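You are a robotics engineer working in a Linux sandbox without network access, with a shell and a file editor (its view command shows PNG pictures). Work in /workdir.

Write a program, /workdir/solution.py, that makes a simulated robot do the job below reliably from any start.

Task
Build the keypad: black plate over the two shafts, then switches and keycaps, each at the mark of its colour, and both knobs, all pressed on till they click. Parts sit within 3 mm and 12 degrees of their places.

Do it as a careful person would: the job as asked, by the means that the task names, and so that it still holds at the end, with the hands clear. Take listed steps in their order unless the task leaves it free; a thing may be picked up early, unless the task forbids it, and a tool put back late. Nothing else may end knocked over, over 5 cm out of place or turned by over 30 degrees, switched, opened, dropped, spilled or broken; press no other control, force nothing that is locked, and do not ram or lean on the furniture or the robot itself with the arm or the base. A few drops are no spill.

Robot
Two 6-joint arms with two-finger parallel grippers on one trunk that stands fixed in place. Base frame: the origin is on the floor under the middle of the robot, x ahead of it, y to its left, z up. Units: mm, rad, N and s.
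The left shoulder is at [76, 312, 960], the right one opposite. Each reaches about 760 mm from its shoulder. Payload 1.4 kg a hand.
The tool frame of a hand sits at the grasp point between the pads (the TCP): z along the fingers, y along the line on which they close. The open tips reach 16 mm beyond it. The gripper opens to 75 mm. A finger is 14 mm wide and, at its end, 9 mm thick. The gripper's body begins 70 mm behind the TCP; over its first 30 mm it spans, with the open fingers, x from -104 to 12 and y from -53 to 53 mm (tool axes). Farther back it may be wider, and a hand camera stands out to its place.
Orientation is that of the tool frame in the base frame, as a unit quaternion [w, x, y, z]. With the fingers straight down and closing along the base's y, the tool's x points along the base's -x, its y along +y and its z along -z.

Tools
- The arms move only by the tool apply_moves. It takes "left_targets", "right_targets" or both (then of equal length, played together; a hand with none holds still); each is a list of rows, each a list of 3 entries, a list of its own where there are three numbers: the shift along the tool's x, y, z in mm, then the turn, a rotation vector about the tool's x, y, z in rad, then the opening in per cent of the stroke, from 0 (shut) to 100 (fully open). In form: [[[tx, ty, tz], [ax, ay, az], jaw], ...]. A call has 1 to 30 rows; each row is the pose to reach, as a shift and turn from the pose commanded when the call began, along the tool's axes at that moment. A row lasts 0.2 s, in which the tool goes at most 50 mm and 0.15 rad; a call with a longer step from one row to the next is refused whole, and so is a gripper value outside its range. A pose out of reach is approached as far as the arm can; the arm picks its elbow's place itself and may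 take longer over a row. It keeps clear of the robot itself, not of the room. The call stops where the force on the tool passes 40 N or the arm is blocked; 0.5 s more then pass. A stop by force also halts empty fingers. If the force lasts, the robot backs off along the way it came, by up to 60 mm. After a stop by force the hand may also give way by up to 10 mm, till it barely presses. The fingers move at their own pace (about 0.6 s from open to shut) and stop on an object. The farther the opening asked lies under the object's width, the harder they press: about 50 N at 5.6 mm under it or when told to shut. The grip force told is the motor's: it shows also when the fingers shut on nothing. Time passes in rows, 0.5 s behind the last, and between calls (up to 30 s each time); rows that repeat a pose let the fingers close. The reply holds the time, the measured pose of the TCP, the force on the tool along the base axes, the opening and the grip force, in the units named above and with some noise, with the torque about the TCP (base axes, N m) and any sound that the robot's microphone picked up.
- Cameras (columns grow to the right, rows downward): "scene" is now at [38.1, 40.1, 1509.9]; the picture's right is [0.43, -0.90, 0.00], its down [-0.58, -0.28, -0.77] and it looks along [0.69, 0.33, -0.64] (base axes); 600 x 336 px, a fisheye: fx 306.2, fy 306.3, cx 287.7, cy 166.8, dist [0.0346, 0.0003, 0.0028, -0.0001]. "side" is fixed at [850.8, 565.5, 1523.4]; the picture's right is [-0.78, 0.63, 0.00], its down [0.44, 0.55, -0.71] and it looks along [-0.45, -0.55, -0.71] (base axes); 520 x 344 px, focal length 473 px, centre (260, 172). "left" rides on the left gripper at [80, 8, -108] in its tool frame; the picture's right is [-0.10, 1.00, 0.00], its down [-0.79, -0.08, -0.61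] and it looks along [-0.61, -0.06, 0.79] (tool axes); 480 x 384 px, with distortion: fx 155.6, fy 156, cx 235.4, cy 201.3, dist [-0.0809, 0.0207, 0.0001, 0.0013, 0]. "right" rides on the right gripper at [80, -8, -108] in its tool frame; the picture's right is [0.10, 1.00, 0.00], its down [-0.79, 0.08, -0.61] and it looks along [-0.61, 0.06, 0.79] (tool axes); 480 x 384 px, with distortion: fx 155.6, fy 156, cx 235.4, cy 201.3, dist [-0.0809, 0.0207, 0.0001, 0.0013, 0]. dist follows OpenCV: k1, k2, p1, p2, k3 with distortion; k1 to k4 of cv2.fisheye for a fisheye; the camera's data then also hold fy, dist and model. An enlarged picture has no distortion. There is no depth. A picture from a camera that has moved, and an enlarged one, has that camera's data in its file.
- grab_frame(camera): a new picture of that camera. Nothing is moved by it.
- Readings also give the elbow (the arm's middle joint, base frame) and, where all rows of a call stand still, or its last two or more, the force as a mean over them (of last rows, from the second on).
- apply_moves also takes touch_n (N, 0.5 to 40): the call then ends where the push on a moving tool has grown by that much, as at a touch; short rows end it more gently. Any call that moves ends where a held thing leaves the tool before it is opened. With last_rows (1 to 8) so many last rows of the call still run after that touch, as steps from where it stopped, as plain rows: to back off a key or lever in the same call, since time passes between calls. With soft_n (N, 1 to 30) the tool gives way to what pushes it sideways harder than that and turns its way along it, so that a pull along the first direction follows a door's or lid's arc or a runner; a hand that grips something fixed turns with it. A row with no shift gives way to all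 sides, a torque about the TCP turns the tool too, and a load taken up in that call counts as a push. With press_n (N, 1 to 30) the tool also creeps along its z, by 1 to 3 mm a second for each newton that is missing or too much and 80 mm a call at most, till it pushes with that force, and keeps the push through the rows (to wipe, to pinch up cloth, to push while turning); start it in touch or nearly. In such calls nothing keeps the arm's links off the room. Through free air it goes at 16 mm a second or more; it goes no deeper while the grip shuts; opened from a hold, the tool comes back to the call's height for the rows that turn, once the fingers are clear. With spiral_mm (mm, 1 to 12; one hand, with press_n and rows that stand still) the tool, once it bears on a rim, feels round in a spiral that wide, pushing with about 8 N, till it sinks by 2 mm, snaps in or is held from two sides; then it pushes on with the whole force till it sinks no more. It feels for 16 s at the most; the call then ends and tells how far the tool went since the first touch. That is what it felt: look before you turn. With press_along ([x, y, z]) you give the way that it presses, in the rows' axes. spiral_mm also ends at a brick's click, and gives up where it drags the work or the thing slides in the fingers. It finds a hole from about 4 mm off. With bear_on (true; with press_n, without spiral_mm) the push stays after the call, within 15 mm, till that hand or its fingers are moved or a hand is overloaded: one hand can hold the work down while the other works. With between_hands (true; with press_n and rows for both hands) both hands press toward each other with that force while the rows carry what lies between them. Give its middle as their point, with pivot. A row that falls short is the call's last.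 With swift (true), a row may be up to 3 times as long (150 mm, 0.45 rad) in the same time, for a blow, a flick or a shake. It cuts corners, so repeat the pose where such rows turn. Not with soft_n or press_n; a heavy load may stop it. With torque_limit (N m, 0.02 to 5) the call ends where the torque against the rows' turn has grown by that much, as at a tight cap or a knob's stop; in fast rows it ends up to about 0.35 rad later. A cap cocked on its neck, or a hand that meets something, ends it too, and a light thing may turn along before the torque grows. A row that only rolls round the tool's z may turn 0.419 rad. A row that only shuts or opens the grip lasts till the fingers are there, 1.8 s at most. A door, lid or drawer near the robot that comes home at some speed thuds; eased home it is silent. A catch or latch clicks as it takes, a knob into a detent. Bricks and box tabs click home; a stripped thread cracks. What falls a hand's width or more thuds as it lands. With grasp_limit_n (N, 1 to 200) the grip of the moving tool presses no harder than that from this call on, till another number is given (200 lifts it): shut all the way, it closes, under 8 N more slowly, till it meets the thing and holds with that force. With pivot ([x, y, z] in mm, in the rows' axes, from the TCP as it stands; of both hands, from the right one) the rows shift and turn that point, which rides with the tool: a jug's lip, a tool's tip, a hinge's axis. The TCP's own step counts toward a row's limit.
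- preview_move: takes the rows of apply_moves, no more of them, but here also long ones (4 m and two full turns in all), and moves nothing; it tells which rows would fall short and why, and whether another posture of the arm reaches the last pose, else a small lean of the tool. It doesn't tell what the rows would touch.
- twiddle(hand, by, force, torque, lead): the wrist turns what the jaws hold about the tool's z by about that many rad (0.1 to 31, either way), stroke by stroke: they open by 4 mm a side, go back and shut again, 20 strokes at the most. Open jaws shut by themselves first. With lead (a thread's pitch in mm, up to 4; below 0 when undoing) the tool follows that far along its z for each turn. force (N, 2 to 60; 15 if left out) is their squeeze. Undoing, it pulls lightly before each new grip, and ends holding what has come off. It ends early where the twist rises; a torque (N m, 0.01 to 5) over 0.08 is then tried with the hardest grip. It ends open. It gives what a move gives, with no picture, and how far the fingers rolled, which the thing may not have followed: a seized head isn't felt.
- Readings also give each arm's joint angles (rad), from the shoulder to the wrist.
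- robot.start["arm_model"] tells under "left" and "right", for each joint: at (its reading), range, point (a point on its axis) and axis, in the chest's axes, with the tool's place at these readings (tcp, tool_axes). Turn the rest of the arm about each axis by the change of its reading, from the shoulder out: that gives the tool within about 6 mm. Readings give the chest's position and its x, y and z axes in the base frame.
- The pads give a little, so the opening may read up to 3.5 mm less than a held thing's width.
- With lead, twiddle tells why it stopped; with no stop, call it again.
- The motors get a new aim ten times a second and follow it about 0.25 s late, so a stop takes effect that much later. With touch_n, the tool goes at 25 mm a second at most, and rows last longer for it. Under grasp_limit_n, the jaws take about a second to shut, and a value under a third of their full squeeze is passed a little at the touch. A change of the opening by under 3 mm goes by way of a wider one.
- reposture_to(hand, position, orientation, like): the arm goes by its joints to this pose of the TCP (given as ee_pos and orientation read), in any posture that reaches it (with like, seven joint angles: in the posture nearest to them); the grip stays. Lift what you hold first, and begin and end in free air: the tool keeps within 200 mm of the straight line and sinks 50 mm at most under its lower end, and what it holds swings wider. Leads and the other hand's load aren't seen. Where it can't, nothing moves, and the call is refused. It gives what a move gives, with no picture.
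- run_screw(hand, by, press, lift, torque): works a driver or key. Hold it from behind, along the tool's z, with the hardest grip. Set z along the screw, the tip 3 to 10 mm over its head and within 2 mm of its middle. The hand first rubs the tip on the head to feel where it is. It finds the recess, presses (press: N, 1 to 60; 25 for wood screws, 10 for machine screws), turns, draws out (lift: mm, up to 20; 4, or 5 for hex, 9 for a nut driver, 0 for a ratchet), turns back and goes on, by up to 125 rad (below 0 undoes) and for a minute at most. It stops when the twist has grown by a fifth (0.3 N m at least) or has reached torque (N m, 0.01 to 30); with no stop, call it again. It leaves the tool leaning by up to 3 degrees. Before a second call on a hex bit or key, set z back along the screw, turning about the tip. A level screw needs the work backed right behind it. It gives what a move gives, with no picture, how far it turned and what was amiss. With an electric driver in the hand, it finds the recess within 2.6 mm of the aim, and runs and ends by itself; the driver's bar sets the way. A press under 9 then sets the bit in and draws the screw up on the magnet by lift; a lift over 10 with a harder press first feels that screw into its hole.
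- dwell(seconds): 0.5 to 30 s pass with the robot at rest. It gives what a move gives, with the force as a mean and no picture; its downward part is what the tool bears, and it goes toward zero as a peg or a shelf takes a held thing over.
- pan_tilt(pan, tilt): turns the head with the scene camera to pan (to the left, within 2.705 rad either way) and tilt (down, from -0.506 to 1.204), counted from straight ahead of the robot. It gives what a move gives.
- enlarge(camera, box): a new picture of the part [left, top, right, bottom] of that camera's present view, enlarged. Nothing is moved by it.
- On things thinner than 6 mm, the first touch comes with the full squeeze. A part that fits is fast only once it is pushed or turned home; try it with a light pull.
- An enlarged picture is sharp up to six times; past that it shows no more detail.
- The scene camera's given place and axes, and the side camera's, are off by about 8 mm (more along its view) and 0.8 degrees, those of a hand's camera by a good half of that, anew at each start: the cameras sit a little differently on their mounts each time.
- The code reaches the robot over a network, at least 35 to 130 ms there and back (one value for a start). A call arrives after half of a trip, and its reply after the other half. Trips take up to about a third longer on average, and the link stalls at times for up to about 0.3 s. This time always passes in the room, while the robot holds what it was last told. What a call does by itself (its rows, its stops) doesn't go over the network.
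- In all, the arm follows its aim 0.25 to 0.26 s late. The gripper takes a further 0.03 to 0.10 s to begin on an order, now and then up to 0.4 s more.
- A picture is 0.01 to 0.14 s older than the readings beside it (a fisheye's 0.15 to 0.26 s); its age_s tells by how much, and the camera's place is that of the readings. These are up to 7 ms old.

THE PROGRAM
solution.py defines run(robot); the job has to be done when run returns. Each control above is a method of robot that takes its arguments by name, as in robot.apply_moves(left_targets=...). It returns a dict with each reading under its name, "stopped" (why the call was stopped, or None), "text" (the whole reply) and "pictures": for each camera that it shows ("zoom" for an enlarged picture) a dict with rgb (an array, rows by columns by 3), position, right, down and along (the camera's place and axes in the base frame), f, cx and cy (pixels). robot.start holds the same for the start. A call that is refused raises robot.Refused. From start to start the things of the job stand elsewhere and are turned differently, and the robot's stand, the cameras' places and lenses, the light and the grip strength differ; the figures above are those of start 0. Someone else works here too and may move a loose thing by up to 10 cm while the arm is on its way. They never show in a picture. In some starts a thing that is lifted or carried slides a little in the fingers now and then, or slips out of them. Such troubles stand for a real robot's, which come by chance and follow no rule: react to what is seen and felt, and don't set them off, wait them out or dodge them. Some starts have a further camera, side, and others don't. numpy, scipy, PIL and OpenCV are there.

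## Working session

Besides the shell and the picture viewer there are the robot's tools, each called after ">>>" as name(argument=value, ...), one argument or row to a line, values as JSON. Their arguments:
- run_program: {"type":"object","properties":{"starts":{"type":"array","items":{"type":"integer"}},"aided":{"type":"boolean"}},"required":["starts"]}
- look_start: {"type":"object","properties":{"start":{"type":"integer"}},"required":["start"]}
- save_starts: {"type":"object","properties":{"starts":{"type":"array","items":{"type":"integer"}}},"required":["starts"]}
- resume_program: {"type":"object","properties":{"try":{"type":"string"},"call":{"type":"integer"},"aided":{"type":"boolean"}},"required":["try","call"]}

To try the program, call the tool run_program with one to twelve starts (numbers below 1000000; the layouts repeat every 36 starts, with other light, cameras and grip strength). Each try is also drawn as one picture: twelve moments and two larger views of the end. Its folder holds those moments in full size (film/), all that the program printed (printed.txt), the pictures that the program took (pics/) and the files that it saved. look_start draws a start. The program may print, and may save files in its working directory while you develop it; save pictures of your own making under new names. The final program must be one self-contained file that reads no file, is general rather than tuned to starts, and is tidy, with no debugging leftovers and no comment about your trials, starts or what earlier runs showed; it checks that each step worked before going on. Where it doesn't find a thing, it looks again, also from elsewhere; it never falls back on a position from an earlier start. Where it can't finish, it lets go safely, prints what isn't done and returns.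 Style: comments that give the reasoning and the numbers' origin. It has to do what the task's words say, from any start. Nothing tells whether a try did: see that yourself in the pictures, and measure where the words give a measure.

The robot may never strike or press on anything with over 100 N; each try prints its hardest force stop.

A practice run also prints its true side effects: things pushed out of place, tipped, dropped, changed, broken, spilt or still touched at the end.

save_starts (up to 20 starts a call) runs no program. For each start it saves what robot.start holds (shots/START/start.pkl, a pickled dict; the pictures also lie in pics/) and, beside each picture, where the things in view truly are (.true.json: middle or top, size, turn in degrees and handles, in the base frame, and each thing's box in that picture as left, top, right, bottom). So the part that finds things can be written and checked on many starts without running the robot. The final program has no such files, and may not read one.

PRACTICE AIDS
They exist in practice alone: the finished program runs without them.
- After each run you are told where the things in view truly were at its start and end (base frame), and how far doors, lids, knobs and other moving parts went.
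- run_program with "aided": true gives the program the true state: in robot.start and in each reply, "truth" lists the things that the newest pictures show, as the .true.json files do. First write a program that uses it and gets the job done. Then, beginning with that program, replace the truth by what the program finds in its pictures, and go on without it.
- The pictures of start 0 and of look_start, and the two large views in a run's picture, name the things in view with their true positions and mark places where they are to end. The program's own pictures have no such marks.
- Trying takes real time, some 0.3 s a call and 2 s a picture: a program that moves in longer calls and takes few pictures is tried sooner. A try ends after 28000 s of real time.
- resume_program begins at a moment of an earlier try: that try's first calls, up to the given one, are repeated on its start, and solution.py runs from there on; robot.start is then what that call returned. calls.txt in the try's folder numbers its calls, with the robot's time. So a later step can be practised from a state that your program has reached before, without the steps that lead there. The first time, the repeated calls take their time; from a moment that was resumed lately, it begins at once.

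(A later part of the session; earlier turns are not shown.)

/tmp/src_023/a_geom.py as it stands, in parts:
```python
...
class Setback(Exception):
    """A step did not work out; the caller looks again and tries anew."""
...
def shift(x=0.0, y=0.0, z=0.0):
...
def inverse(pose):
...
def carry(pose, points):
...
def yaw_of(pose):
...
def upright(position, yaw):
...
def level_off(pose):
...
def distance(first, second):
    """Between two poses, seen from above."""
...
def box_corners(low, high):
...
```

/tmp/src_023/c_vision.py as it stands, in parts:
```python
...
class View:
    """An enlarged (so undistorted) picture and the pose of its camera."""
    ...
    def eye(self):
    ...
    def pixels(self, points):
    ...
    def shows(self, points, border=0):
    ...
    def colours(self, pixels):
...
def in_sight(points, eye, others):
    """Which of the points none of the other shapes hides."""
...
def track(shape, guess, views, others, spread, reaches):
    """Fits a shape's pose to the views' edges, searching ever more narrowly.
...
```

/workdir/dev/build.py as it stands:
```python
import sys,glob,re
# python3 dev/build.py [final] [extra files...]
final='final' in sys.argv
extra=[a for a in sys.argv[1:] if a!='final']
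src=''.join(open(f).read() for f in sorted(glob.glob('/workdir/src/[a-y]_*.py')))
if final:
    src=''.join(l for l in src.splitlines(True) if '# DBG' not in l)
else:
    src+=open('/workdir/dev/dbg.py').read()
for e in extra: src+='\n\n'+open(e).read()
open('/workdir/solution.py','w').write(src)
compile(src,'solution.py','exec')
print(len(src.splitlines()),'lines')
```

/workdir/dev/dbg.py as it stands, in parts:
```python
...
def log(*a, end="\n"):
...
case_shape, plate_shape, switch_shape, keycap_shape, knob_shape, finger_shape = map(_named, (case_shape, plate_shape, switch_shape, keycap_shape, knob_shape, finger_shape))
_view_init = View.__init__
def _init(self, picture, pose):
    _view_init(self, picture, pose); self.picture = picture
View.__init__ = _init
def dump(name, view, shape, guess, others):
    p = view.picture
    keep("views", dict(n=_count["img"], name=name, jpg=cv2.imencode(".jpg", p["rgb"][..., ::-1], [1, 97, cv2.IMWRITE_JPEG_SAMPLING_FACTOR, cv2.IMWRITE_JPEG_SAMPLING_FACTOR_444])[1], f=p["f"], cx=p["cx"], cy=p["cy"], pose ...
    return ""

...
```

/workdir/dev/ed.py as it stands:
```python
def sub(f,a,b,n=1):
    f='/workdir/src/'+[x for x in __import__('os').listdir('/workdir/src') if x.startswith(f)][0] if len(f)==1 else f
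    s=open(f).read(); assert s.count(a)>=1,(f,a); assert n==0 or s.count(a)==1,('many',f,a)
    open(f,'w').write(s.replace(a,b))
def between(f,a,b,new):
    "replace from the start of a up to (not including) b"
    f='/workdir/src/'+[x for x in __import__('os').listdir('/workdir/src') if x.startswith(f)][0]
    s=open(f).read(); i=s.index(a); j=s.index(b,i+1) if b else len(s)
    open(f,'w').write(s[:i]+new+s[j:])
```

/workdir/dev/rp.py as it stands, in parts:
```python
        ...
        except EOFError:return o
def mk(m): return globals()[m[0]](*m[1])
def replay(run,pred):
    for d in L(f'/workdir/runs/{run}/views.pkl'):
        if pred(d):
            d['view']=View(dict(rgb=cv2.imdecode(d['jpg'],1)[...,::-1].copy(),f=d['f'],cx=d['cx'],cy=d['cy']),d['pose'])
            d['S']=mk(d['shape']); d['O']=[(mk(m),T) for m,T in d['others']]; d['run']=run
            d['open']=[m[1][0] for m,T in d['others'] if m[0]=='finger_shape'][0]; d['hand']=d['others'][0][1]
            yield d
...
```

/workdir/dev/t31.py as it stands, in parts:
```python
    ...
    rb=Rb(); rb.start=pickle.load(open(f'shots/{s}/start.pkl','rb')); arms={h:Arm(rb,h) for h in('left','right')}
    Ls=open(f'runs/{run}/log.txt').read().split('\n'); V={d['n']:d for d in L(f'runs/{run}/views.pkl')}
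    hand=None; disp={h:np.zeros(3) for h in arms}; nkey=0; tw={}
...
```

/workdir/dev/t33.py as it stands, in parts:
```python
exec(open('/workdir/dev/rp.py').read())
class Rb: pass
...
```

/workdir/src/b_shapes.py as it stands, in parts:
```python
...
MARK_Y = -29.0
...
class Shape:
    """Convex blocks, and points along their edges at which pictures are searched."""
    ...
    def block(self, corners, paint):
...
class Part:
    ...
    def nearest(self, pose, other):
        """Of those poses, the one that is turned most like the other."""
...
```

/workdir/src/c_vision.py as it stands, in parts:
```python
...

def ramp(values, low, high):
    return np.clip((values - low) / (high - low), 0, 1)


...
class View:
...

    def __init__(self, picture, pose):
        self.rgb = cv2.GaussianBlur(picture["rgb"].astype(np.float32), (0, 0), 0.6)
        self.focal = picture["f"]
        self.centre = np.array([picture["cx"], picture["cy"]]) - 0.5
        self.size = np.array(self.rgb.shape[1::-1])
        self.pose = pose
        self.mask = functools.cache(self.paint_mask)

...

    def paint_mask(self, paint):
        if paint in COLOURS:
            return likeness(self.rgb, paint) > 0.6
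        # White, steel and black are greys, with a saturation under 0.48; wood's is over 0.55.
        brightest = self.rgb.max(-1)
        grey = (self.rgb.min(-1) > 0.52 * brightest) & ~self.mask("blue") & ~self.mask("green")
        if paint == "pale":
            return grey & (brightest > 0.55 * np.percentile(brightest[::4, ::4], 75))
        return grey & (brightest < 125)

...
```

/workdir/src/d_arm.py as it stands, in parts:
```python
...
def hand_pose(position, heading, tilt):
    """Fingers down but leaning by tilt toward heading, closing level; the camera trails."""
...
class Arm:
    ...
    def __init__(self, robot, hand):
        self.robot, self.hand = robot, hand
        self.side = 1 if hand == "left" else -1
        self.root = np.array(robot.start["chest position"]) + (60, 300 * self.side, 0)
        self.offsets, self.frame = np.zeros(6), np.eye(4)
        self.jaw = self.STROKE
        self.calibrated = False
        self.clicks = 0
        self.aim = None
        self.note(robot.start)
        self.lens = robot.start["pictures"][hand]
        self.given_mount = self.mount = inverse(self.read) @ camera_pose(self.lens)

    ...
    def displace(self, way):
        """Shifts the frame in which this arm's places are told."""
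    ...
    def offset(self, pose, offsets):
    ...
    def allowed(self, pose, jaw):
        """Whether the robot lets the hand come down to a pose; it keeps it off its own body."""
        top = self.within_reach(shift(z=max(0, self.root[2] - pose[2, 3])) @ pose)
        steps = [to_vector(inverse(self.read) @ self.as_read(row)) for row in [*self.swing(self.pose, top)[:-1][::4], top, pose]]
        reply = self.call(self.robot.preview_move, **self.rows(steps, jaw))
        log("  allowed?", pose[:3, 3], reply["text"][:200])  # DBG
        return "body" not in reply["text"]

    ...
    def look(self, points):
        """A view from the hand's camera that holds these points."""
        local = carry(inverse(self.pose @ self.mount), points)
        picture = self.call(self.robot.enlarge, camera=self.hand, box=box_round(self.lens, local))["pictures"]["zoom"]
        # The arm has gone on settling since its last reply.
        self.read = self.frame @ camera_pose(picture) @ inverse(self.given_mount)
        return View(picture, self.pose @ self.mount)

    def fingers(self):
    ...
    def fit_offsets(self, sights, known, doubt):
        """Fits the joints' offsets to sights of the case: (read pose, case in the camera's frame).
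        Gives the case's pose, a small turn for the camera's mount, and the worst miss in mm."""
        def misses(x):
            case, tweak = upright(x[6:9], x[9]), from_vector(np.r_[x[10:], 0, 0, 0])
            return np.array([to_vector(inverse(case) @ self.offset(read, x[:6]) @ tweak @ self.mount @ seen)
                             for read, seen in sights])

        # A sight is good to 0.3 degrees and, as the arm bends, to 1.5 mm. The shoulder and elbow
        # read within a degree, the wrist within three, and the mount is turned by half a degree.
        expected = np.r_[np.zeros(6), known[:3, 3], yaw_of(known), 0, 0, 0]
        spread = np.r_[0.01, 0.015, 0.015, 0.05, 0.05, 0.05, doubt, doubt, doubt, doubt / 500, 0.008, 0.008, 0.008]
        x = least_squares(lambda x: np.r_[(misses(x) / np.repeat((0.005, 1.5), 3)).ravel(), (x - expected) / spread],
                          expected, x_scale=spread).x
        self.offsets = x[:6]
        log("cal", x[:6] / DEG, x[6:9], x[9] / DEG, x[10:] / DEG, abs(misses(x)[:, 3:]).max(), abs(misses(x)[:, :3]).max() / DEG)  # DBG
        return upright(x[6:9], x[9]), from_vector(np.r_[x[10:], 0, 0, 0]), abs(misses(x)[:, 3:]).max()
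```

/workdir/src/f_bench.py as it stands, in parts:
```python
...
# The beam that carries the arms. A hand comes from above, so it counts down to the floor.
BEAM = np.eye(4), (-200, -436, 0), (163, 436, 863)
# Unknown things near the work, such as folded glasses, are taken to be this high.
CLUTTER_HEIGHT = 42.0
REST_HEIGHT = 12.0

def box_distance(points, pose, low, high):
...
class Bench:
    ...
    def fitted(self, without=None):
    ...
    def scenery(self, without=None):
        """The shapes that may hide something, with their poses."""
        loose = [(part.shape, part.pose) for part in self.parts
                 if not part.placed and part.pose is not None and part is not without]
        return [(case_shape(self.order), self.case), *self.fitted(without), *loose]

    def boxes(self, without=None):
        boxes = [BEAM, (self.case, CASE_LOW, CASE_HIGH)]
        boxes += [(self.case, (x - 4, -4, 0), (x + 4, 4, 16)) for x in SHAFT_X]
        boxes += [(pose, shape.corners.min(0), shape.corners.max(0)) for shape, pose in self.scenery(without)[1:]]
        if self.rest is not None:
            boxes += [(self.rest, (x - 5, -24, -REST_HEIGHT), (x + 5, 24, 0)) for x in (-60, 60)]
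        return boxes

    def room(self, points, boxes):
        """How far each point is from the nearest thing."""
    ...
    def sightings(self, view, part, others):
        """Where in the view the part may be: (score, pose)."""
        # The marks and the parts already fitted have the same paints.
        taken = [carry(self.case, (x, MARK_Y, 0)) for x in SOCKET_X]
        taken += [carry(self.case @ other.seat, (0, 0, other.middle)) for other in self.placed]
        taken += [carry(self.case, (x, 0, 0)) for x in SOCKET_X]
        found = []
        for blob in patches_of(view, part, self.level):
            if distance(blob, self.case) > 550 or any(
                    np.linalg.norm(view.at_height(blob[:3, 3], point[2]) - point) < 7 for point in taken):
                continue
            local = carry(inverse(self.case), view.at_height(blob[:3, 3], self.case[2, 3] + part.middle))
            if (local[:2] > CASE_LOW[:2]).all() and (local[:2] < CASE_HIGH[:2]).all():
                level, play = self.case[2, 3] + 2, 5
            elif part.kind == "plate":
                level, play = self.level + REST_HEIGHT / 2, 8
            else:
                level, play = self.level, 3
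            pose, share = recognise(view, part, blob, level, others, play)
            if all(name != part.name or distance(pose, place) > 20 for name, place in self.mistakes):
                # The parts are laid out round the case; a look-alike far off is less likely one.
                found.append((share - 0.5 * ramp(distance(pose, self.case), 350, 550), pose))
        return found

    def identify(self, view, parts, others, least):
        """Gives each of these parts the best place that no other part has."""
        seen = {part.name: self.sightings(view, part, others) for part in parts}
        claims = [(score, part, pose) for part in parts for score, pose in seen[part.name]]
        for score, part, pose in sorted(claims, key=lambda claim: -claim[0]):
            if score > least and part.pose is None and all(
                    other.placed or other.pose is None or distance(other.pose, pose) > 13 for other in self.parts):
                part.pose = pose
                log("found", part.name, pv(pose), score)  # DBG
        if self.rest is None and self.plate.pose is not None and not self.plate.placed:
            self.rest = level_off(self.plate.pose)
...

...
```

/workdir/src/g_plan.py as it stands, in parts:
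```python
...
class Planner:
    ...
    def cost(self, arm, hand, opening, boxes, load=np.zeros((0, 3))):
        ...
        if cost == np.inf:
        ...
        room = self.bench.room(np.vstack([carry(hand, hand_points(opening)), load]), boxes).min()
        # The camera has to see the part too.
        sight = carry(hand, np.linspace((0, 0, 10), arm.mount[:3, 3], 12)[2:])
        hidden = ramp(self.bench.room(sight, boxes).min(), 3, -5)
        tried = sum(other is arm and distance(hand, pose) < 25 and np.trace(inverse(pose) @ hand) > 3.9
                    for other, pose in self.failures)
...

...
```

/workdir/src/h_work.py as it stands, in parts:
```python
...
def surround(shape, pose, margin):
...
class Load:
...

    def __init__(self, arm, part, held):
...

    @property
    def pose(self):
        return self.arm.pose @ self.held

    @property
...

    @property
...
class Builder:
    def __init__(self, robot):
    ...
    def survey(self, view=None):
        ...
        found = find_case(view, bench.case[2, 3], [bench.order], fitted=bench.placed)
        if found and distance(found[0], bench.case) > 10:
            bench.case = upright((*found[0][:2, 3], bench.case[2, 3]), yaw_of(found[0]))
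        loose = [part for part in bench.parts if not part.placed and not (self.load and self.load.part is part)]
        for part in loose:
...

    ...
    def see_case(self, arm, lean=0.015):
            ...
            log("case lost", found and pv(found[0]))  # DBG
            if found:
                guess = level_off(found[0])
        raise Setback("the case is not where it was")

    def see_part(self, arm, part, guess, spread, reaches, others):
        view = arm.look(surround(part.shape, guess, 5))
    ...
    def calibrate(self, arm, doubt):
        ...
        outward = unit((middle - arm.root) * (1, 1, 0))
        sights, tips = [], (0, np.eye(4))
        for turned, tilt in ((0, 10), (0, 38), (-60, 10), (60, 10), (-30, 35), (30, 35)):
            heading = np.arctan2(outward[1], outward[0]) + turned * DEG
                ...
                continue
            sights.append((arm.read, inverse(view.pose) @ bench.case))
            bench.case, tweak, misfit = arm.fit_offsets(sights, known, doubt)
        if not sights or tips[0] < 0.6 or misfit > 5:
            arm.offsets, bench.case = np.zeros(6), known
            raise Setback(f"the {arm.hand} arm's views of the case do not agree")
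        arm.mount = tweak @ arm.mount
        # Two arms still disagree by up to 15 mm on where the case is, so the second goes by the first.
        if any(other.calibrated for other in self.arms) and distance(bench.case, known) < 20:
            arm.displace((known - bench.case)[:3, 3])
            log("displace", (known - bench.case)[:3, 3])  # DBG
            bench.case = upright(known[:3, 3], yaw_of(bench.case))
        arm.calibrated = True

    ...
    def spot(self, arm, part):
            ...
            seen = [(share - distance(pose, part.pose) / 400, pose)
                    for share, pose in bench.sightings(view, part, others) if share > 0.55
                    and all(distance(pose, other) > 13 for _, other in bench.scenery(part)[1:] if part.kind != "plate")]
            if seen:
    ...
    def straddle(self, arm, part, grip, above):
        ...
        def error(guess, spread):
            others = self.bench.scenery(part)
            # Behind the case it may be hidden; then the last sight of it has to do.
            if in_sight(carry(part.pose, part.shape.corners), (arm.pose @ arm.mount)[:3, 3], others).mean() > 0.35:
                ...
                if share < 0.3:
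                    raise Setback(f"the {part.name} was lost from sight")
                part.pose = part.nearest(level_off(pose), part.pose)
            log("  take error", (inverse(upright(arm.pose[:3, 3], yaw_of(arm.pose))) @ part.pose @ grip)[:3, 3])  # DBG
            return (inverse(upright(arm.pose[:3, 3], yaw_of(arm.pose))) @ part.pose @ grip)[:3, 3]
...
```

View /tmp/a.png

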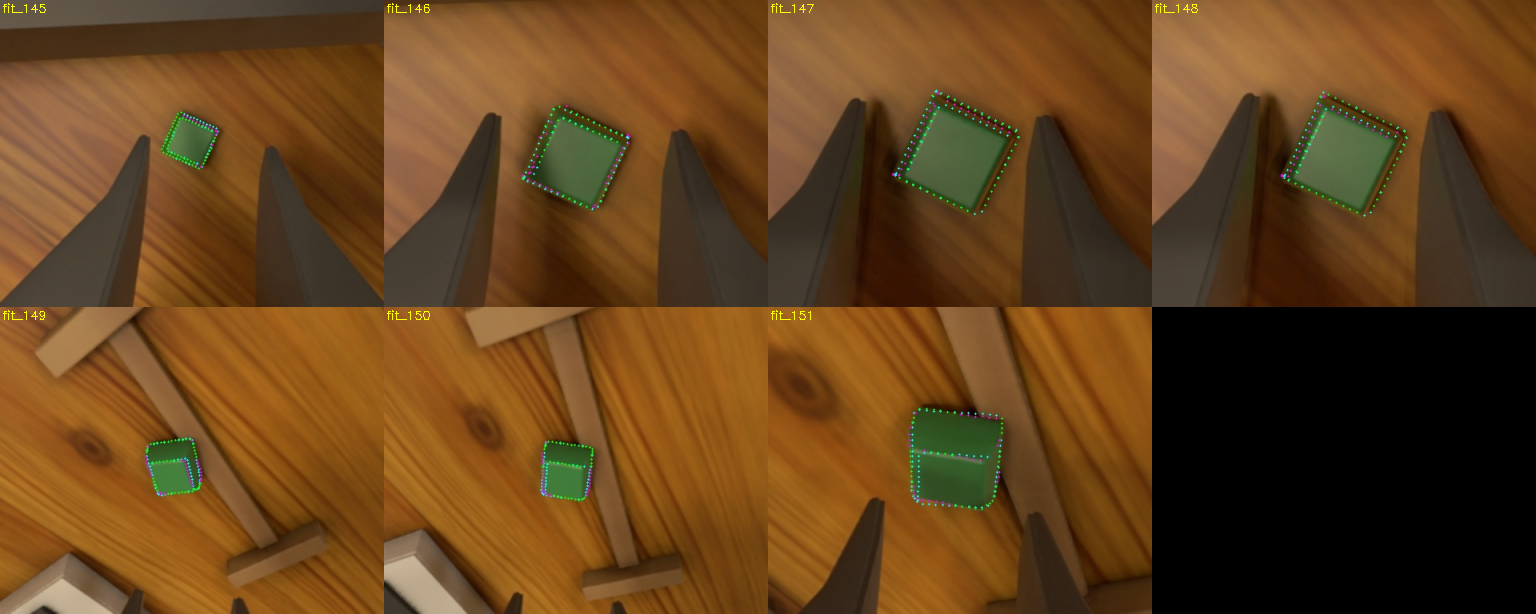

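```bash
cd /workdir; cat > dev/t34.py <<'EOF'
exec(open('/workdir/dev/rp.py').read())
import re,glob
for run in sorted(glob.glob('runs/02[1-39]*'))+sorted(glob.glob('runs/019*')):
    Ls=open(run+'/log.txt').read().split('\n'); ns=[]
    for i,l in enumerate(Ls):
        if 'lost from sight' in l:
            for k in (1,4):
                m=re.search(r'^part .* (\d+) $',Ls[i-k])
                if m: ns.append(int(m[1]))
    for d in replay(run[5:],lambda d:d['n'] in ns):
        v,S,G,O=d['view'],d['S'],d['guess'],d['O']
        base=track(S,G,[v],O,(.01,.01,.1,3,3,3),(5,3,1.5,.6))
        fits=[track(S,G@shift(x,y,z),[v],O,(.01,.01,.1,3,3,3),(3,1.5,.6)) for x in(-5,0,5) for y in(-5,0,5) for z in(-4,0,4)]
        b=max(fits,key=lambda f:f[1])
        print(run,d['n'],d['name'],'vis %.2f %.2f'%(in_sight(carry(G,S.corners),v.eye,O[1:]).mean(),in_sight(surround(S,G,3),v.eye,O[1:]).mean()),'base',(base[0]-G)[:3,3],'%.2f'%base[1],'best',(b[0]-G)[:3,3],'%.2f'%b[1])
EOF
python3 dev/build.py; cat dev/lib.py; timeout 500 python3 dev/t34.py
```

```text
1840 lines
import glob,json,pickle,os
for _f in sorted(glob.glob('/workdir/src/[a-y]_*.py')): exec(compile(open(_f).read(),_f,'exec'))
np.set_printoptions(precision=2,suppress=True,linewidth=160)
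def load(f):
    d=json.load(open(f[:-4]+'.json')); d={k:(np.array(v) if isinstance(v,list) else v) for k,v in d.items()}
    d['rgb']=cv2.imread(f)[...,::-1].copy(); return d
def campose(p):
    T=shift(*p['position']); T[:3,:3]=Rotation.from_matrix(np.array([p['right'],p['down'],p['along']]).T).as_matrix(); return T
def draw(view,shape,pose,others=(),crop=None,sc=3,txt=''):
    im=cv2.resize(view.rgb.clip(0,255).astype(np.uint8)[...,::-1],None,fx=sc,fy=sc,interpolation=cv2.INTER_CUBIC); im=(255*(im/255)**.75).astype(np.uint8)
    P,N,S,D=find_edges(shape,pose,view,others,.7)
    W=carry(pose,P); m=((W-view.eye)*N).sum(1)
    for w,n,mm,d in zip(W,N,m,D):
        u=(view.pixels(w)+.5)*sc; cv2.circle(im,tuple(u.astype(int).tolist()),1,(255,255,0),-1)
        if d>.3: u=(view.pixels(w-n*mm)+.5)*sc; cv2.circle(im,tuple(u.astype(int).tolist()),1,(255,0,255) if abs(mm)>.3 else (0,255,0),-1)
    if crop:
        c=(view.pixels(carry(pose,shape.corners.mean(0)))*sc).astype(int); im=np.pad(im,((crop,crop),(crop,crop),(0,0))); c=np.clip(c,0,np.array(im.shape[1::-1])-2*crop); im=im[c[1]:c[1]+2*crop,c[0]:c[0]+2*crop].copy()
    cv2.putText(im,txt,(2,12),0,.45,(255,255,255),1)
    return im
def mont(ims,n,f='/workdir/dev/a.png'):
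    H=max(i.shape[0] for i in ims);W=max(i.shape[1] for i in ims)
    ims=[np.pad(i,((0,H-i.shape[0]),(0,W-i.shape[1]),(0,0))) for i in ims]
    while len(ims)%n: ims.append(np.zeros_like(ims[0]))
    cv2.imwrite(f,np.vstack([np.hstack(ims[i:i+n]) for i in range(0,len(ims),n)]))
def fit_shapes(make,x0,steps,prior,iters=6,reach=.7,verbose=True):
    """make(x)-> list of (shape,pose,view,others); Gauss-Newton with edge planes held fixed"""
    x=np.array(x0,float); steps=np.array(steps,float); prior=np.array(prior,float)
    for it in range(iters):
        items=make(x); data=[]
        for sh,T,v,o in items:
            ch,_=outline(sh,T,v,o); P,N,S,D=find_edges(sh,T,v,o,reach); data.append((ch,N,S,D,len(sh.edges[0])))
        def res(x):
            out=[]
            for (sh,T,v,o),(ch,N,S,D,n) in zip(make(x),data):
                if len(sh.edges[0])!=n: return None
                out.append(((carry(T,sh.edges[0][ch])-v.eye)*N).sum(1))
            return np.concatenate(out)
        r=res(x); D=np.concatenate([d[3] for d in data]); J=[]
        for k in range(len(x)):
            for sg in(1,-1):
                y=x.copy(); y[k]+=sg*steps[k]; rr=res(y)
                if rr is not None: J.append((rr-r)/(sg*steps[k])); break
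            else: J.append(0*r)
        J=np.array(J).T; w=D/(1+(r/.15)**2)/.2**2
        H=J.T*w@J+np.diag(1/prior**2)
        x=x+np.linalg.solve(H,-J.T@(w*r)-(x-x0)/prior**2)
        if verbose: print(it,np.sqrt(np.average(r**2,weights=w)).round(3),np.mean(D*(abs(r)<.25)).round(2))
    return x,np.sqrt(np.diag(np.linalg.inv(H)))
runs/021_start0 167 blue keycap vis 0.00 0.25 base [0. 0. 0.] 0.00 best [8.22 3.91 4.59] 0.36
runs/021_start0 171 blue keycap vis 0.00 0.25 base [0. 0. 0.] 0.00 best [ 2.66 -3.15  3.19] 0.74
runs/021_start0 174 blue keycap vis 0.50 0.25 base [2.07 2.53 0.01] 0.58 best [-0.61  4.44  2.07] 0.76
runs/021_start0 175 blue keycap vis 0.17 0.25 base [-0.01 -0.27  0.49] 0.26 best [-5.33 -8.2   5.2 ] 0.71
runs/021_start0 181 blue keycap vis 0.00 0.12 base [0. 0. 0.] 0.00 best [2.41 8.5  3.86] 0.58
runs/021_start0 256 blue keycap vis 0.08 0.25 base [0. 0. 0.] 0.00 best [ 1.29  0.18 -0.74] 0.79
runs/021_start0 260 blue keycap vis 0.00 0.00 base [0. 0. 0.] 0.00 best [-6.76 -2.08 -4.  ] 0.00
runs/021_start0 264 blue keycap vis 0.00 0.12 base [0. 0. 0.] 0.00 best [7.05 4.61 4.27] 0.63
runs/021_start0 267 blue keycap vis 0.42 0.62 base [ 1.93  1.2  -0.93] 0.80 best [ 4.53 -0.17 -2.85] 0.86
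runs/021_start0 268 blue keycap vis 0.00 0.25 base [0. 0. 0.] 0.00 best [ 5.51 -0.06  6.86] 0.67
runs/021_start0 272 blue keycap vis 0.00 0.12 base [0. 0. 0.] 0.00 best [2.38 5.09 4.52] 0.84
runs/021_start6 91 green switch vis 1.00 1.00 base [-0.59 -0.55 -0.8 ] 0.01 best [ 0.4  -7.88 -4.3 ] 0.02
runs/023_start0 49 green switch vis 1.00 1.00 base [-2.77  1.   -0.94] 0.02 best [-0.71  8.6   5.29] 0.03
runs/023_start24 55 yellow switch vis 1.00 1.00 base [2.06 1.46 2.09] 0.03 best [ 5.4   0.95 -0.43] 0.05
runs/029_start45 111 red keycap vis 1.00 1.00 base [0. 0. 0.] 0.00 best [-1.55 -6.9  -4.  ] 0.00
runs/029_start47 39 red switch vis 0.84 0.62 base [-0.51 -5.33 -1.79] 0.34 best [ 4.17  0.87 -0.14] 0.58
runs/029_start47 40 red switch vis 0.82 0.50 base [-0.79 -5.06 -2.54] 0.28 best [ 2.07 -1.63  0.12] 0.58
runs/029_start47 143 green keycap vis 1.00 1.00 base [0. 0. 0.] 0.00 best [ 7.86 -3.51  6.46] 0.11
runs/029_start48 128 green keycap vis 1.00 1.00 base [-0.62 -0.65  0.27] 0.19 best [8.73 1.1  6.42] 0.22
runs/019_start34 173 blue keycap vis 1.00 1.00 base [-0.29  0.77 -2.7 ] 0.75 best [-3.08  1.17  4.12] 0.87
runs/019_start34 178 blue keycap vis 1.00 1.00 base [ 0.38 -1.48 -2.12] 0.83 best [ 0.59 -1.76 -3.32] 0.83
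runs/019_start34 179 blue keycap vis 1.00 1.00 base [ 1.06 -1.8  -3.49] 0.97 best [ 1.16 -1.21 -2.03] 0.85
runs/019_start34 184 blue keycap vis 1.00 1.00 base [ 0.05 -1.43 -2.06] 0.84 best [ 0.08 -1.37 -1.89] 0.81
runs/019_start34 185 blue keycap vis 1.00 1.00 base [ 0.54 -1.51 -2.33] 0.78 best [ 0.99 -1.7  -3.39] 0.80
runs/019_start6 124 red keycap vis 1.00 1.00 base [2.45 0.47 0.35] 0.04 best [ 1.18 -0.61  0.73] 0.08
```

```bash
cd /workdir; rm -rf /tmp/src_029; cp -r src /tmp/src_029; cat > /tmp/e1.py <<'EOF'
exec(open('dev/ed.py').read())
# 1 beam
sub('f','''BEAM = np.eye(4), (-200, -436, 0), (163, 436, 863)
''','''BEAM = np.eye(4), (-200, -436, 0), (163, 436, 863)
BEAM_SHAPE = Shape().block(box_corners(*BEAM[1:]), "body")
BEAM_SHAPE.made = ("beam_shape", ())  # DBG
''')
sub('f','''        return [(case_shape(self.order), self.case), *self.fitted(without), *loose]
''','''        return [(case_shape(self.order), self.case), *self.fitted(without), *loose, (BEAM_SHAPE, BEAM[0])]
''')
sub('f','''for shape, pose in self.scenery(without)[1:]]
        if self.rest is not None:
            boxes += [(self.rest, (x - 5, -24, -REST_HEIGHT), (x + 5, 24, 0)) for x in (-60, 60)]
''','''for shape, pose in self.scenery(without)[1:-1]]
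        if self.rest is not None:
            # The plate's rest is two bars, joined by a low one.
            boxes += [(self.rest, (x - 5, -24, -REST_HEIGHT), (x + 5, 24, 0)) for x in (-60, 60)]
            boxes += [(self.rest, (-60, -6, -REST_HEIGHT), (60, 6, -8))]
''')
sub('g','''        # The camera has to see the part too.
        sight = carry(hand, np.linspace((0, 0, 10), arm.mount[:3, 3], 12)[2:])
        hidden = ramp(self.bench.room(sight, boxes).min(), 3, -5)
''','''        # The camera has to see the part too. Behind a low thing it does so on the way down, at least.
        sight = carry(hand, np.linspace((0, 0, 10), arm.mount[:3, 3], 12)[2:])
        hidden = ramp(self.bench.room(sight, boxes).min(), 3, -5) + 3 * ramp(box_distance(sight, *BEAM).min(), 8, -4)
''')
# 2 allowed
sub('d','''        return "body" not in reply["text"]''','''        return "body" not in reply["text"] and "no clear posture" not in reply["text"]''')
# 3 mistakes
sub('f','''            if all(name != part.name or distance(pose, place) > 20 for name, place in self.mistakes):
                # The parts are laid out round the case; a look-alike far off is less likely one.
                found.append((share - 0.5 * ramp(distance(pose, self.case), 350, 550), pose))
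''','''            # The parts are laid out round the case; a look-alike far off is less likely one.
            found.append((share - 0.5 * ramp(distance(pose, self.case), 350, 550), pose))
''')
sub('f','''        """Gives each of these parts the best place that no other part has."""
        seen = {part.name: self.sightings(view, part, others) for part in parts}
        claims = [(score, part, pose) for part in parts for score, pose in seen[part.name]]
''','''        """Gives each of these parts the best place that no other part has. A place counts less
        for each time that the hand did not find the part there."""
        seen = {part.name: self.sightings(view, part, others) for part in parts}
        claims = [(score - 0.15 * sum(name == part.name and distance(pose, place) < 20 for name, place in self.mistakes),
                   part, pose) for part in parts for score, pose in seen[part.name]]
''')
sub('h','''if share > 0.55
                    and all(''','''if share > 0.55 and distance(pose, part.pose) < 130
                    and all(''')
# 4 white balance
sub('c','''    def __init__(self, picture, pose):
        self.rgb = cv2.GaussianBlur(picture["rgb"].astype(np.float32), (0, 0), 0.6)
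''','''    def __init__(self, picture, pose, gains=1.0):
        self.rgb = cv2.GaussianBlur(picture["rgb"].astype(np.float32), (0, 0), 0.6) * np.float32(gains)
''')
sub('c','''    def paint_mask(self, paint):
''','''    def colour_cast(self, case, others):
        """The factors for red, green and blue that give the case's top its usual warm white."""
        points = carry(case, [(side * x, MARK_Y, 0) for x in range(60, 92, 4) for side in (-1, 1)])
        whites = self.colours(self.pixels(points[self.shows(points, 3) & in_sight(points, self.eye, others)]))
        whites = whites[whites.max(1) < 248].clip(1)
        return WHITE * np.median(whites[:, 1:2] / whites, axis=0) if len(whites) > 3 else np.ones(3)

    def balance(self, gains):
        self.rgb *= np.float32(gains)
        self.mask.cache_clear()

    def paint_mask(self, paint):
''')
sub('c','''def ramp(values, low, high):
''','''# The case's white under the room's warm light. The bounds below hold for a camera that shows it so.
WHITE = np.array([1.12, 1.0, 0.81])


def ramp(values, low, high):
''')
sub('d','''        self.offsets, self.frame = np.zeros(6), np.eye(4)
''','''        self.offsets, self.frame, self.gains = np.zeros(6), np.eye(4), np.ones(3)
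''')
sub('d','''        return View(picture, self.pose @ self.mount)''','''        return View(picture, self.pose @ self.mount, self.gains)''')
sub('h','''        if found and distance(found[0], bench.case) > 10:
            bench.case = upright((*found[0][:2, 3], bench.case[2, 3]), yaw_of(found[0]))
''','''        if found:
            view.balance(view.colour_cast(found[0], []))
            if distance(found[0], bench.case) > 10:
                bench.case = upright((*found[0][:2, 3], bench.case[2, 3]), yaw_of(found[0]))
''')
sub('h','''        sights, tips = [], (0, np.eye(4))
''','''        sights, casts, tips = [], [], (0, np.eye(4))
''')
sub('h','''            sights.append((arm.read, inverse(view.pose) @ bench.case))
''','''            sights.append((arm.read, inverse(view.pose) @ bench.case))
            casts.append(arm.gains * view.colour_cast(bench.case, [arm.fingers(), *bench.scenery()]))
            arm.gains = np.median(casts, axis=0)
''')
# 5 frame
sub('h','''        # Two arms still disagree by up to 15 mm on where the case is, so the second goes by the first.
        if any(other.calibrated for other in self.arms) and distance(bench.case, known) < 20:
            arm.displace((known - bench.case)[:3, 3])
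            log("displace", (known - bench.case)[:3, 3])  # DBG
            bench.case = upright(known[:3, 3], yaw_of(bench.case))
''','''        way = arm.zeroing(arm.offsets)
        log("zeroing", way, "gains", arm.gains, "known", (known - shift(*way) @ bench.case)[:3, 3])  # DBG
        # Two arms still disagree by some mm on where the case is, so the second goes by the first.
        if any(other.calibrated for other in self.arms) and distance(shift(*way) @ bench.case, known) < 12:
            way = (known - bench.case)[:3, 3]
        arm.displace(way)
        bench.case = shift(*way) @ bench.case
        log("displace", way, bench.case[:3, 3])  # DBG
''')
sub('d','''    @property
    def pose(self):
        return self.offset(self.read, self.offsets)
''','''    def zeroing(self, offsets):
        """However the joints are off, the TCP's place is read about right with the hand straight
        down in front of the shoulder. This shift makes it so."""
        home = hand_pose(self.root + (270, -50 * self.side, -110), 0, 0)
        return (home - self.offset(home, offsets))[:3, 3]

    @property
    def pose(self):
        return self.offset(self.read, self.offsets)
''')
sub('d','''        # A sight is good to 0.3 degrees''','''        def oddness(x):
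            return (x + np.r_[np.zeros(6), self.zeroing(x[:6]), np.zeros(4)] - expected) / spread

        # A sight is good to 0.3 degrees''')
sub('d',''', (x - expected) / spread],''',''', oddness(x)],''')
# hidden parts
between('h','''            others = self.bench.scenery(part)
            # Behind the case it may be hidden''','''            log("  take error"''','''            others, eye = self.bench.scenery(part), (arm.pose @ arm.mount)[:3, 3]
            # Behind the case it may be hidden; then the last sight of it has to do.
            if in_sight(carry(part.pose, part.shape.corners), eye, others).mean() > 0.35:
                pose, share, _ = self.see_part(arm, part, guess, (0.01, 0.01, 0.1, *spread), (5, 3, 1.5, 0.6), others)
                plain = in_sight(surround(part.shape, part.pose, 2), eye, others).mean() > 0.7
                if plain and share < 0.3:
                    raise Setback(f"the {part.name} was lost from sight")
                if plain or share > 0.65 and distance(pose, part.pose) < 4:
                    part.pose = part.nearest(level_off(pose), part.pose)
''')
sub('/workdir/dev/dbg.py','''def _init(self, picture, pose):
    _view_init(self, picture, pose); self.picture = picture''','''def _init(self, picture, pose, gains=1.0):
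    _view_init(self, picture, pose, gains); self.picture = picture; self.gains = gains''')
sub('/workdir/dev/dbg.py','''pose=view.pose, shape''','''pose=view.pose, gains=view.gains, shape''')
sub('/workdir/dev/rp.py',''',d['pose'])''',''',d['pose'],d.get('gains',1.0))''')
sub('/workdir/dev/rp.py','''def mk(m):''','''beam_shape=lambda: BEAM_SHAPE
def mk(m):''')
EOF
python3 /tmp/e1.py && python3 dev/build.py && timeout 550 python3 dev/t19.py 9 11 12 29 0 24 25 27
```

```text
1878 lines
 9  pl:L15[lean0 -2 0.0] sw:L22| sw:L15 sw:L8 sw:L15 ke:L-10(3) ke:R15 ke:R28 ke:R-20(5) kn:R15 kn:R15 47s
11  pl:R15[lean0 -2 0.0] sw:L33>R22 sw:R22 sw:L28>R15 sw:L15>R15 ke:R22 ke:R15 ke:R-20>R15 ke:R15 kn:R28 kn:R15 50s
12  pl:R15[lean0 -2 0.0] sw:L46>R22 sw:L28| sw:R15 sw:L22| ke:R22 ke:R15 ke:R-20>R15 ke:R15 kn:R28 kn:R15 38s
29  pl:R15[lean0 -2 0.0] sw:R22| sw:R28s14 sw:L15>R15 sw:R15 ke:R15 ke:R15 ke:R-10(3) ke:R15 kn:R15 kn:R-20(5) 20s
 0  pl:L0[lean-10 -0 0.0] sw:L22| sw:L22| sw:L28| sw:L28| ke:L28|(3) ke:L28|(6) ke:R15>L28|(6) ke:L33|(8) kn:R38>L22 kn:L28S16(3) 79s
24  pl:L28[lean10 -4 0.0](3) sw:L28| sw:L28| sw:L33|(4) sw:L38|(7) ke:L28|(3) ke:L28|(8) ke:R15>L33|(9) ke:R33S15|(10) kn:R28>L28 kn:R38(6) 92s
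25  pl:L22[lean0 -3 0.0] sw:L15| sw:L22 sw:L28 sw:L28 ke:L15 ke:L22 ke:L33(4) ke:R22>L28 kn:R42>L15 kn:R28 47s
27  pl:L28[lean0 -4 0.0] sw:L15| sw:L28 sw:L22| sw:L28| ke:L22 ke:L28 ke:L28S17(3) ke:L33S16(5) kn:R22>L15 kn:R28 37s
```

>>> run_program(
  starts=[45,48,65,72,96,49],
  aided=true,
)

```text
start 45: the program ran to its end; ended at 811 s after 508 calls; force stops 0; side effects: none; picture: runs/030_start45/film.png
truly, at the start (base frame, mm): keypad case middle [394.0, -66.0, 778.0], turned -141.0 degrees; black switch plate middle [295.0, 26.0, 774.0], turned -139.0 degrees; red key switch middle [551.0, 84.0, 771.0], turned -86.0 degrees; yellow key switch middle [495.0, 106.0, 771.0], turned 47.0 degrees; green key switch middle [497.0, 162.0, 771.0], turned 32.0 degrees; blue key switch middle [518.0, 132.0, 771.0], turned 154.0 degrees; red keycap middle [209.0, -70.0, 765.0], turned 33.0 degrees; yellow keycap middle [291.0, -215.0, 765.0], turned -9.0 degrees; green keycap middle [216.0, -241.0, 765.0], turned -154.0 degrees; blue keycap middle [196.0, -196.0, 765.0], turned -115.0 degrees; silver knob middle [401.0, -203.0, 768.0], turned -98.0 degrees; silver knob middle [305.0, -291.0, 768.0], turned -44.0 degrees; folded glasses middle [494.0, -112.0, 781.0], turned -131.0 degrees; plate rest middle [295.0, 26.0, 766.0], turned -139.0 degrees; power bank middle [484.0, -244.0, 772.0], turned -135.0 degrees; charging cord middle [429.0, -381.0, 762.0]
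truly, at the end (base frame, mm): keypad case middle [394.0, -67.0, 778.0], turned -141.0 degrees; black switch plate middle [399.0, -72.0, 782.0], turned 39.0 degrees; red key switch middle [431.0, -45.0, 788.0], turned -140.0 degrees; yellow key switch middle [410.0, -63.0, 788.0], turned 39.0 degrees; green key switch middle [388.0, -81.0, 788.0], turned -51.0 degrees; blue key switch middle [366.0, -99.0, 788.0], turned 38.0 degrees; red keycap middle [431.0, -45.0, 800.0], turned -141.0 degrees; yellow keycap middle [410.0, -63.0, 800.0], turned -51.0 degrees; green keycap middle [388.0, -81.0, 800.0], turned -51.0 degrees; blue keycap middle [366.0, -99.0, 800.0], turned -51.0 degrees; silver knob middle [340.0, -120.0, 793.0], turned -143.0 degrees; silver knob middle [458.0, -24.0, 793.0], turned 56.0 degrees; green stylus middle [-46.0, -590.0, 830.0], turned -135.0 degrees; round holder middle [-46.0, -590.0, 780.0], turned -135.0 degrees; trackpad middle [162.0, -807.0, 768.0], slid to -0.0 (shut 0.0, open 1.0); left ctrl key middle [289.0, -751.0, 771.0], slid to -0.0 (shut 0.0, open 1.0)
truly, parts that move: trackpad slides from 0 (shut) to 1 (open) mm: -0 at the start, -0 to -0 on the way, -0 at the end; left shift key slides from 0 (shut) to 1 (open) mm: -0 at the start, -0 to -0 on the way, -0 at the end; left ctrl key slides from 0 (shut) to 1 (open) mm: -0 at the start, -0 to -0 on the way, -0 at the end
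The keypad is built.

start 48: the program ran to its end; ended at 961 s after 618 calls; force stops 0; side effects: none; picture: runs/030_start48/film.png
truly, at the start (base frame, mm): keypad case middle [485.0, -55.0, 778.0], turned -144.0 degrees; black switch plate middle [399.0, 22.0, 774.0], turned -129.0 degrees; red key switch middle [641.0, -2.0, 771.0], turned -100.0 degrees; yellow key switch middle [545.0, 99.0, 771.0], turned 160.0 degrees; green key switch middle [386.0, 98.0, 771.0], turned 79.0 degrees; blue key switch middle [497.0, 202.0, 771.0], turned 2.0 degrees; red keycap middle [315.0, -100.0, 765.0], turned -158.0 degrees; yellow keycap middle [367.0, -159.0, 765.0], turned -16.0 degrees; green keycap middle [205.0, -97.0, 765.0], turned 162.0 degrees; blue keycap middle [437.0, -227.0, 765.0], turned -84.0 degrees; silver knob middle [297.0, -143.0, 768.0], turned -25.0 degrees; silver knob middle [225.0, -186.0, 768.0], turned -154.0 degrees; power bank middle [555.0, -244.0, 772.0], turned -135.0 degrees; charging cord middle [500.0, -381.0, 762.0]; folded glasses middle [564.0, -112.0, 781.0], turned -131.0 degrees; plate rest middle [399.0, 22.0, 766.0], turned -129.0 degrees
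truly, at the end (base frame, mm): keypad case middle [485.0, -55.0, 778.0], turned -144.0 degrees; black switch plate middle [489.0, -61.0, 782.0], turned -144.0 degrees; red key switch middle [523.0, -36.0, 788.0], turned 37.0 degrees; yellow key switch middle [501.0, -53.0, 788.0], turned 127.0 degrees; green key switch middle [478.0, -69.0, 788.0], turned 36.0 degrees; blue key switch middle [456.0, -86.0, 788.0], turned 36.0 degrees; red keycap middle [523.0, -36.0, 800.0], turned 126.0 degrees; yellow keycap middle [501.0, -53.0, 800.0], turned -53.0 degrees; green keycap middle [478.0, -69.0, 800.0], turned 127.0 degrees; blue keycap middle [456.0, -86.0, 800.0], turned -143.0 degrees; silver knob middle [428.0, -106.0, 793.0], turned -98.0 degrees; silver knob middle [550.0, -16.0, 793.0], turned 113.0 degrees; green stylus middle [25.0, -590.0, 830.0], turned -135.0 degrees; round holder middle [25.0, -590.0, 780.0], turned -135.0 degrees; trackpad middle [233.0, -807.0, 768.0], slid to -0.0 (shut 0.0, open 1.0); left ctrl key middle [360.0, -751.0, 771.0], slid to -0.0 (shut 0.0, open 1.0)
truly, parts that move: trackpad slides from 0 (shut) to 1 (open) mm: -0 at the start, -0 to -0 on the way, -0 at the end; fn key slides from 0 (shut) to 1 (open) mm: -0 at the start, -0 to -0 on the way, -0 at the end; left ctrl key slides from 0 (shut) to 1 (open) mm: -0 at the start, -0 to -0 on the way, -0 at the end
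Setback: the yellow switch was lost from sight.
The keypad is built.

start 65: the program ran to its end; ended at 653 s after 480 calls; force stops 0; side effects: none; picture: runs/030_start65/film.png
truly, at the start (base frame, mm): keypad case middle [434.0, -152.0, 778.0], turned -140.0 degrees; black switch plate middle [419.0, -35.0, 774.0], turned -129.0 degrees; red key switch middle [572.0, -120.0, 771.0], turned -115.0 degrees; yellow key switch middle [540.0, 41.0, 771.0], turned -119.0 degrees; green key switch middle [503.0, 88.0, 771.0], turned 100.0 degrees; blue key switch middle [395.0, 24.0, 771.0], turned -164.0 degrees; red keycap middle [274.0, -305.0, 765.0], turned -176.0 degrees; yellow keycap middle [425.0, -263.0, 765.0], turned -132.0 degrees; green keycap middle [203.0, -229.0, 765.0], turned -136.0 degrees; blue keycap middle [240.0, -335.0, 765.0], turned -116.0 degrees; silver knob middle [294.0, -140.0, 768.0], turned -29.0 degrees; silver knob middle [186.0, -368.0, 768.0], turned -122.0 degrees; power bank middle [520.0, -350.0, 772.0], turned -135.0 degrees; charging cord middle [465.0, -487.0, 762.0]; folded glasses middle [529.0, -218.0, 781.0], turned -131.0 degrees; charging plug middle [478.0, -582.0, 764.0], turned 135.0 degrees
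truly, at the end (base frame, mm): keypad case middle [434.0, -152.0, 778.0], turned -139.0 degrees; black switch plate middle [438.0, -157.0, 782.0], turned -139.0 degrees; red key switch middle [470.0, -129.0, 788.0], turned -139.0 degrees; yellow key switch middle [449.0, -148.0, 788.0], turned -139.0 degrees; green key switch middle [428.0, -166.0, 788.0], turned 42.0 degrees; blue key switch middle [407.0, -184.0, 788.0], turned 131.0 degrees; red keycap middle [470.0, -129.0, 800.0], turned -50.0 degrees; yellow keycap middle [449.0, -148.0, 800.0], turned -48.0 degrees; green keycap middle [428.0, -166.0, 800.0], turned -139.0 degrees; blue keycap middle [407.0, -184.0, 800.0], turned -139.0 degrees; silver knob middle [496.0, -107.0, 793.0], turned -47.0 degrees; silver knob middle [381.0, -207.0, 793.0], turned 139.0 degrees; green stylus middle [-10.0, -697.0, 830.0], turned -135.0 degrees; round holder middle [-10.0, -697.0, 780.0], turned -135.0 degrees; left ctrl key middle [325.0, -857.0, 771.0], slid to -0.0 (shut 0.0, open 1.0); trackpad middle [198.0, -913.0, 768.0], slid to -0.0 (shut 0.0, open 1.0)
truly, parts that move: left ctrl key slides from 0 (shut) to 1 (open) mm: -0 at the start, -0 to -0 on the way, -0 at the end; trackpad slides from 0 (shut) to 1 (open) mm: -0 at the start, -0 to -0 on the way, -0 at the end
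Setback: the right hand finds nothing under it.
The keypad is built.

start 72: the program ran to its end; ended at 1027 s after 713 calls; force stops 0; side effects: none; picture: runs/030_start72/film.png
truly, at the start (base frame, mm): keypad case middle [586.0, 129.0, 778.0], turned -88.0 degrees; black switch plate middle [435.0, 64.0, 774.0], turned -98.0 degrees; red key switch middle [487.0, 219.0, 771.0], turned 105.0 degrees; yellow key switch middle [516.0, 176.0, 771.0], turned -143.0 degrees; green key switch middle [442.0, 195.0, 771.0], turned -37.0 degrees; blue key switch middle [519.0, 290.0, 771.0], turned 125.0 degrees; red keycap middle [439.0, -148.0, 765.0], turned 131.0 degrees; yellow keycap middle [503.0, 18.0, 765.0], turned 168.0 degrees; green keycap middle [540.0, -179.0, 765.0], turned -52.0 degrees; blue keycap middle [536.0, -30.0, 765.0], turned -82.0 degrees; silver knob middle [605.0, -14.0, 768.0], turned -107.0 degrees; silver knob middle [494.0, -64.0, 768.0], turned -86.0 degrees; plate rest middle [435.0, 64.0, 766.0], turned -98.0 degrees; folded glasses middle [678.0, 120.0, 781.0], turned -86.0 degrees
truly, at the end (base frame, mm): keypad case middle [587.0, 129.0, 778.0], turned -88.0 degrees; black switch plate middle [594.0, 129.0, 782.0], turned -88.0 degrees; red key switch middle [592.0, 171.0, 788.0], turned -177.0 degrees; yellow key switch middle [593.0, 143.0, 788.0], turned -178.0 degrees; green key switch middle [594.0, 115.0, 788.0], turned -88.0 degrees; blue key switch middle [595.0, 87.0, 788.0], turned 92.0 degrees; red keycap middle [592.0, 171.0, 800.0], turned 179.0 degrees; yellow keycap middle [593.0, 143.0, 800.0], turned -178.0 degrees; green keycap middle [594.0, 115.0, 800.0], turned -89.0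 degrees; blue keycap middle [595.0, 87.0, 800.0], turned -88.0 degrees; silver knob middle [596.0, 53.0, 793.0], turned -134.0 degrees; silver knob middle [591.0, 205.0, 793.0], turned -73.0 degrees
The keypad is built.

start 96: the program ran to its end; ended at 1151 s after 676 calls; force stops 0; side effects: none; picture: runs/030_start96/film.png
truly, at the start (base frame, mm): keypad case middle [576.0, 38.0, 778.0], turned -86.0 degrees; black switch plate middle [438.0, 18.0, 774.0], turned -99.0 degrees; red key switch middle [501.0, 101.0, 771.0], turned 150.0 degrees; yellow key switch middle [492.0, 221.0, 771.0], turned -87.0 degrees; green key switch middle [430.0, 156.0, 771.0], turned 91.0 degrees; blue key switch middle [486.0, 143.0, 771.0], turned -167.0 degrees; red keycap middle [407.0, -116.0, 765.0], turned 110.0 degrees; yellow keycap middle [485.0, -104.0, 765.0], turned -68.0 degrees; green keycap middle [525.0, -155.0, 765.0], turned -37.0 degrees; blue keycap middle [480.0, -260.0, 765.0], turned -93.0 degrees; silver knob middle [613.0, -105.0, 768.0], turned -169.0 degrees; silver knob middle [662.0, -114.0, 768.0], turned 44.0 degrees; plate rest middle [438.0, 18.0, 766.0], turned -99.0 degrees; folded glasses middle [678.0, 20.0, 781.0], turned -86.0 degrees
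truly, at the end (base frame, mm): keypad case middle [577.0, 38.0, 778.0], turned -86.0 degrees; black switch plate middle [584.0, 38.0, 782.0], turned -86.0 degrees; red key switch middle [581.0, 80.0, 788.0], turned -175.0 degrees; yellow key switch middle [583.0, 52.0, 788.0], turned -87.0 degrees; green key switch middle [585.0, 24.0, 788.0], turned -176.0 degrees; blue key switch middle [587.0, -4.0, 788.0], turned -86.0 degrees; red keycap middle [581.0, 80.0, 800.0], turned -177.0 degrees; yellow keycap middle [583.0, 52.0, 800.0], turned 3.0 degrees; green keycap middle [585.0, 24.0, 800.0], turned 2.0 degrees; blue keycap middle [587.0, -4.0, 800.0], turned -170.0 degrees; silver knob middle [579.0, 114.0, 793.0], turned 134.0 degrees; silver knob middle [589.0, -38.0, 793.0], turned 91.0 degrees
The keypad is built.

start 49: the program ran to its end; ended at 1799 s after 864 calls; force stops 0; side effects: none; picture: runs/030_start49/film.png
truly, at the start (base frame, mm): keypad case middle [335.0, 414.0, 778.0], turned -82.0 degrees; black switch plate middle [219.0, 406.0, 774.0], turned -87.0 degrees; red key switch middle [222.0, 575.0, 771.0], turned -94.0 degrees; yellow key switch middle [198.0, 628.0, 771.0], turned -19.0 degrees; green key switch middle [156.0, 441.0, 771.0], turned -54.0 degrees; blue key switch middle [209.0, 537.0, 771.0], turned -151.0 degrees; red keycap middle [287.0, 159.0, 765.0], turned 31.0 degrees; yellow keycap middle [284.0, 233.0, 765.0], turned 160.0 degrees; green keycap middle [196.0, 243.0, 765.0], turned -11.0 degrees; blue keycap middle [342.0, 201.0, 765.0], turned 165.0 degrees; silver knob middle [384.0, 260.0, 768.0], turned 25.0 degrees; silver knob middle [245.0, 113.0, 768.0], turned 18.0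 degrees; plate rest middle [219.0, 406.0, 766.0], turned -87.0 degrees; folded glasses middle [428.0, 420.0, 781.0], turned -86.0 degrees; power bank middle [515.0, 320.0, 772.0], turned -90.0 degrees; green stylus middle [385.0, -300.0, 830.0], turned -90.0 degrees
truly, at the end (base frame, mm): keypad case middle [335.0, 414.0, 778.0], turned -83.0 degrees; black switch plate middle [342.0, 415.0, 782.0], turned -83.0 degrees; red key switch middle [336.0, 456.0, 788.0], turned -172.0 degrees; yellow key switch middle [340.0, 429.0, 788.0], turned 98.0 degrees; green key switch middle [156.0, 441.0, 771.0], turned -54.0 degrees; blue key switch middle [347.0, 373.0, 788.0], turned 97.0 degrees; red keycap middle [336.0, 456.0, 800.0], turned -173.0 degrees; yellow keycap middle [340.0, 429.0, 800.0], turned 6.0 degrees; green keycap middle [196.0, 243.0, 765.0], turned -11.0 degrees; blue keycap middle [347.0, 373.0, 800.0], turned -83.0 degrees; silver knob middle [351.0, 339.0, 793.0], turned -132.0 degrees; silver knob middle [332.0, 490.0, 793.0], turned 144.0 degrees; plate rest middle [219.0, 406.0, 766.0], turned -87.0 degrees; folded glasses middle [428.0, 420.0, 781.0], turned -86.0 degrees; glasses case middle [480.0, 600.0, 780.0], turned -80.0 degrees; green stylus middle [385.0, -300.0, 830.0], turned -90.0 degrees
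truly, parts that move: trackpad slides from 0 (shut) to 1 (open) mm: -0 at the start, -0 to -0 on the way, -0 at the end
Setback: the green switch is nowhere to be seen.
Setback: the green switch is nowhere to be seen.
Setback: the green switch is nowhere to be seen.
Setback: the green switch is nowhere to be seen.
Setback: the green switch is nowhere to be seen.
Setback: the green switch is nowhere to be seen.
Setback: the green switch is nowhere to be seen.
Setback: the green switch is nowhere to be seen.
Setback: the green switch is nowhere to be seen.
Setback: the green switch is nowhere to be seen.
Setback: the green switch is nowhere to be seen.
Setback: the green switch is nowhere to be seen.
Not done: green switch, green keycap.
```

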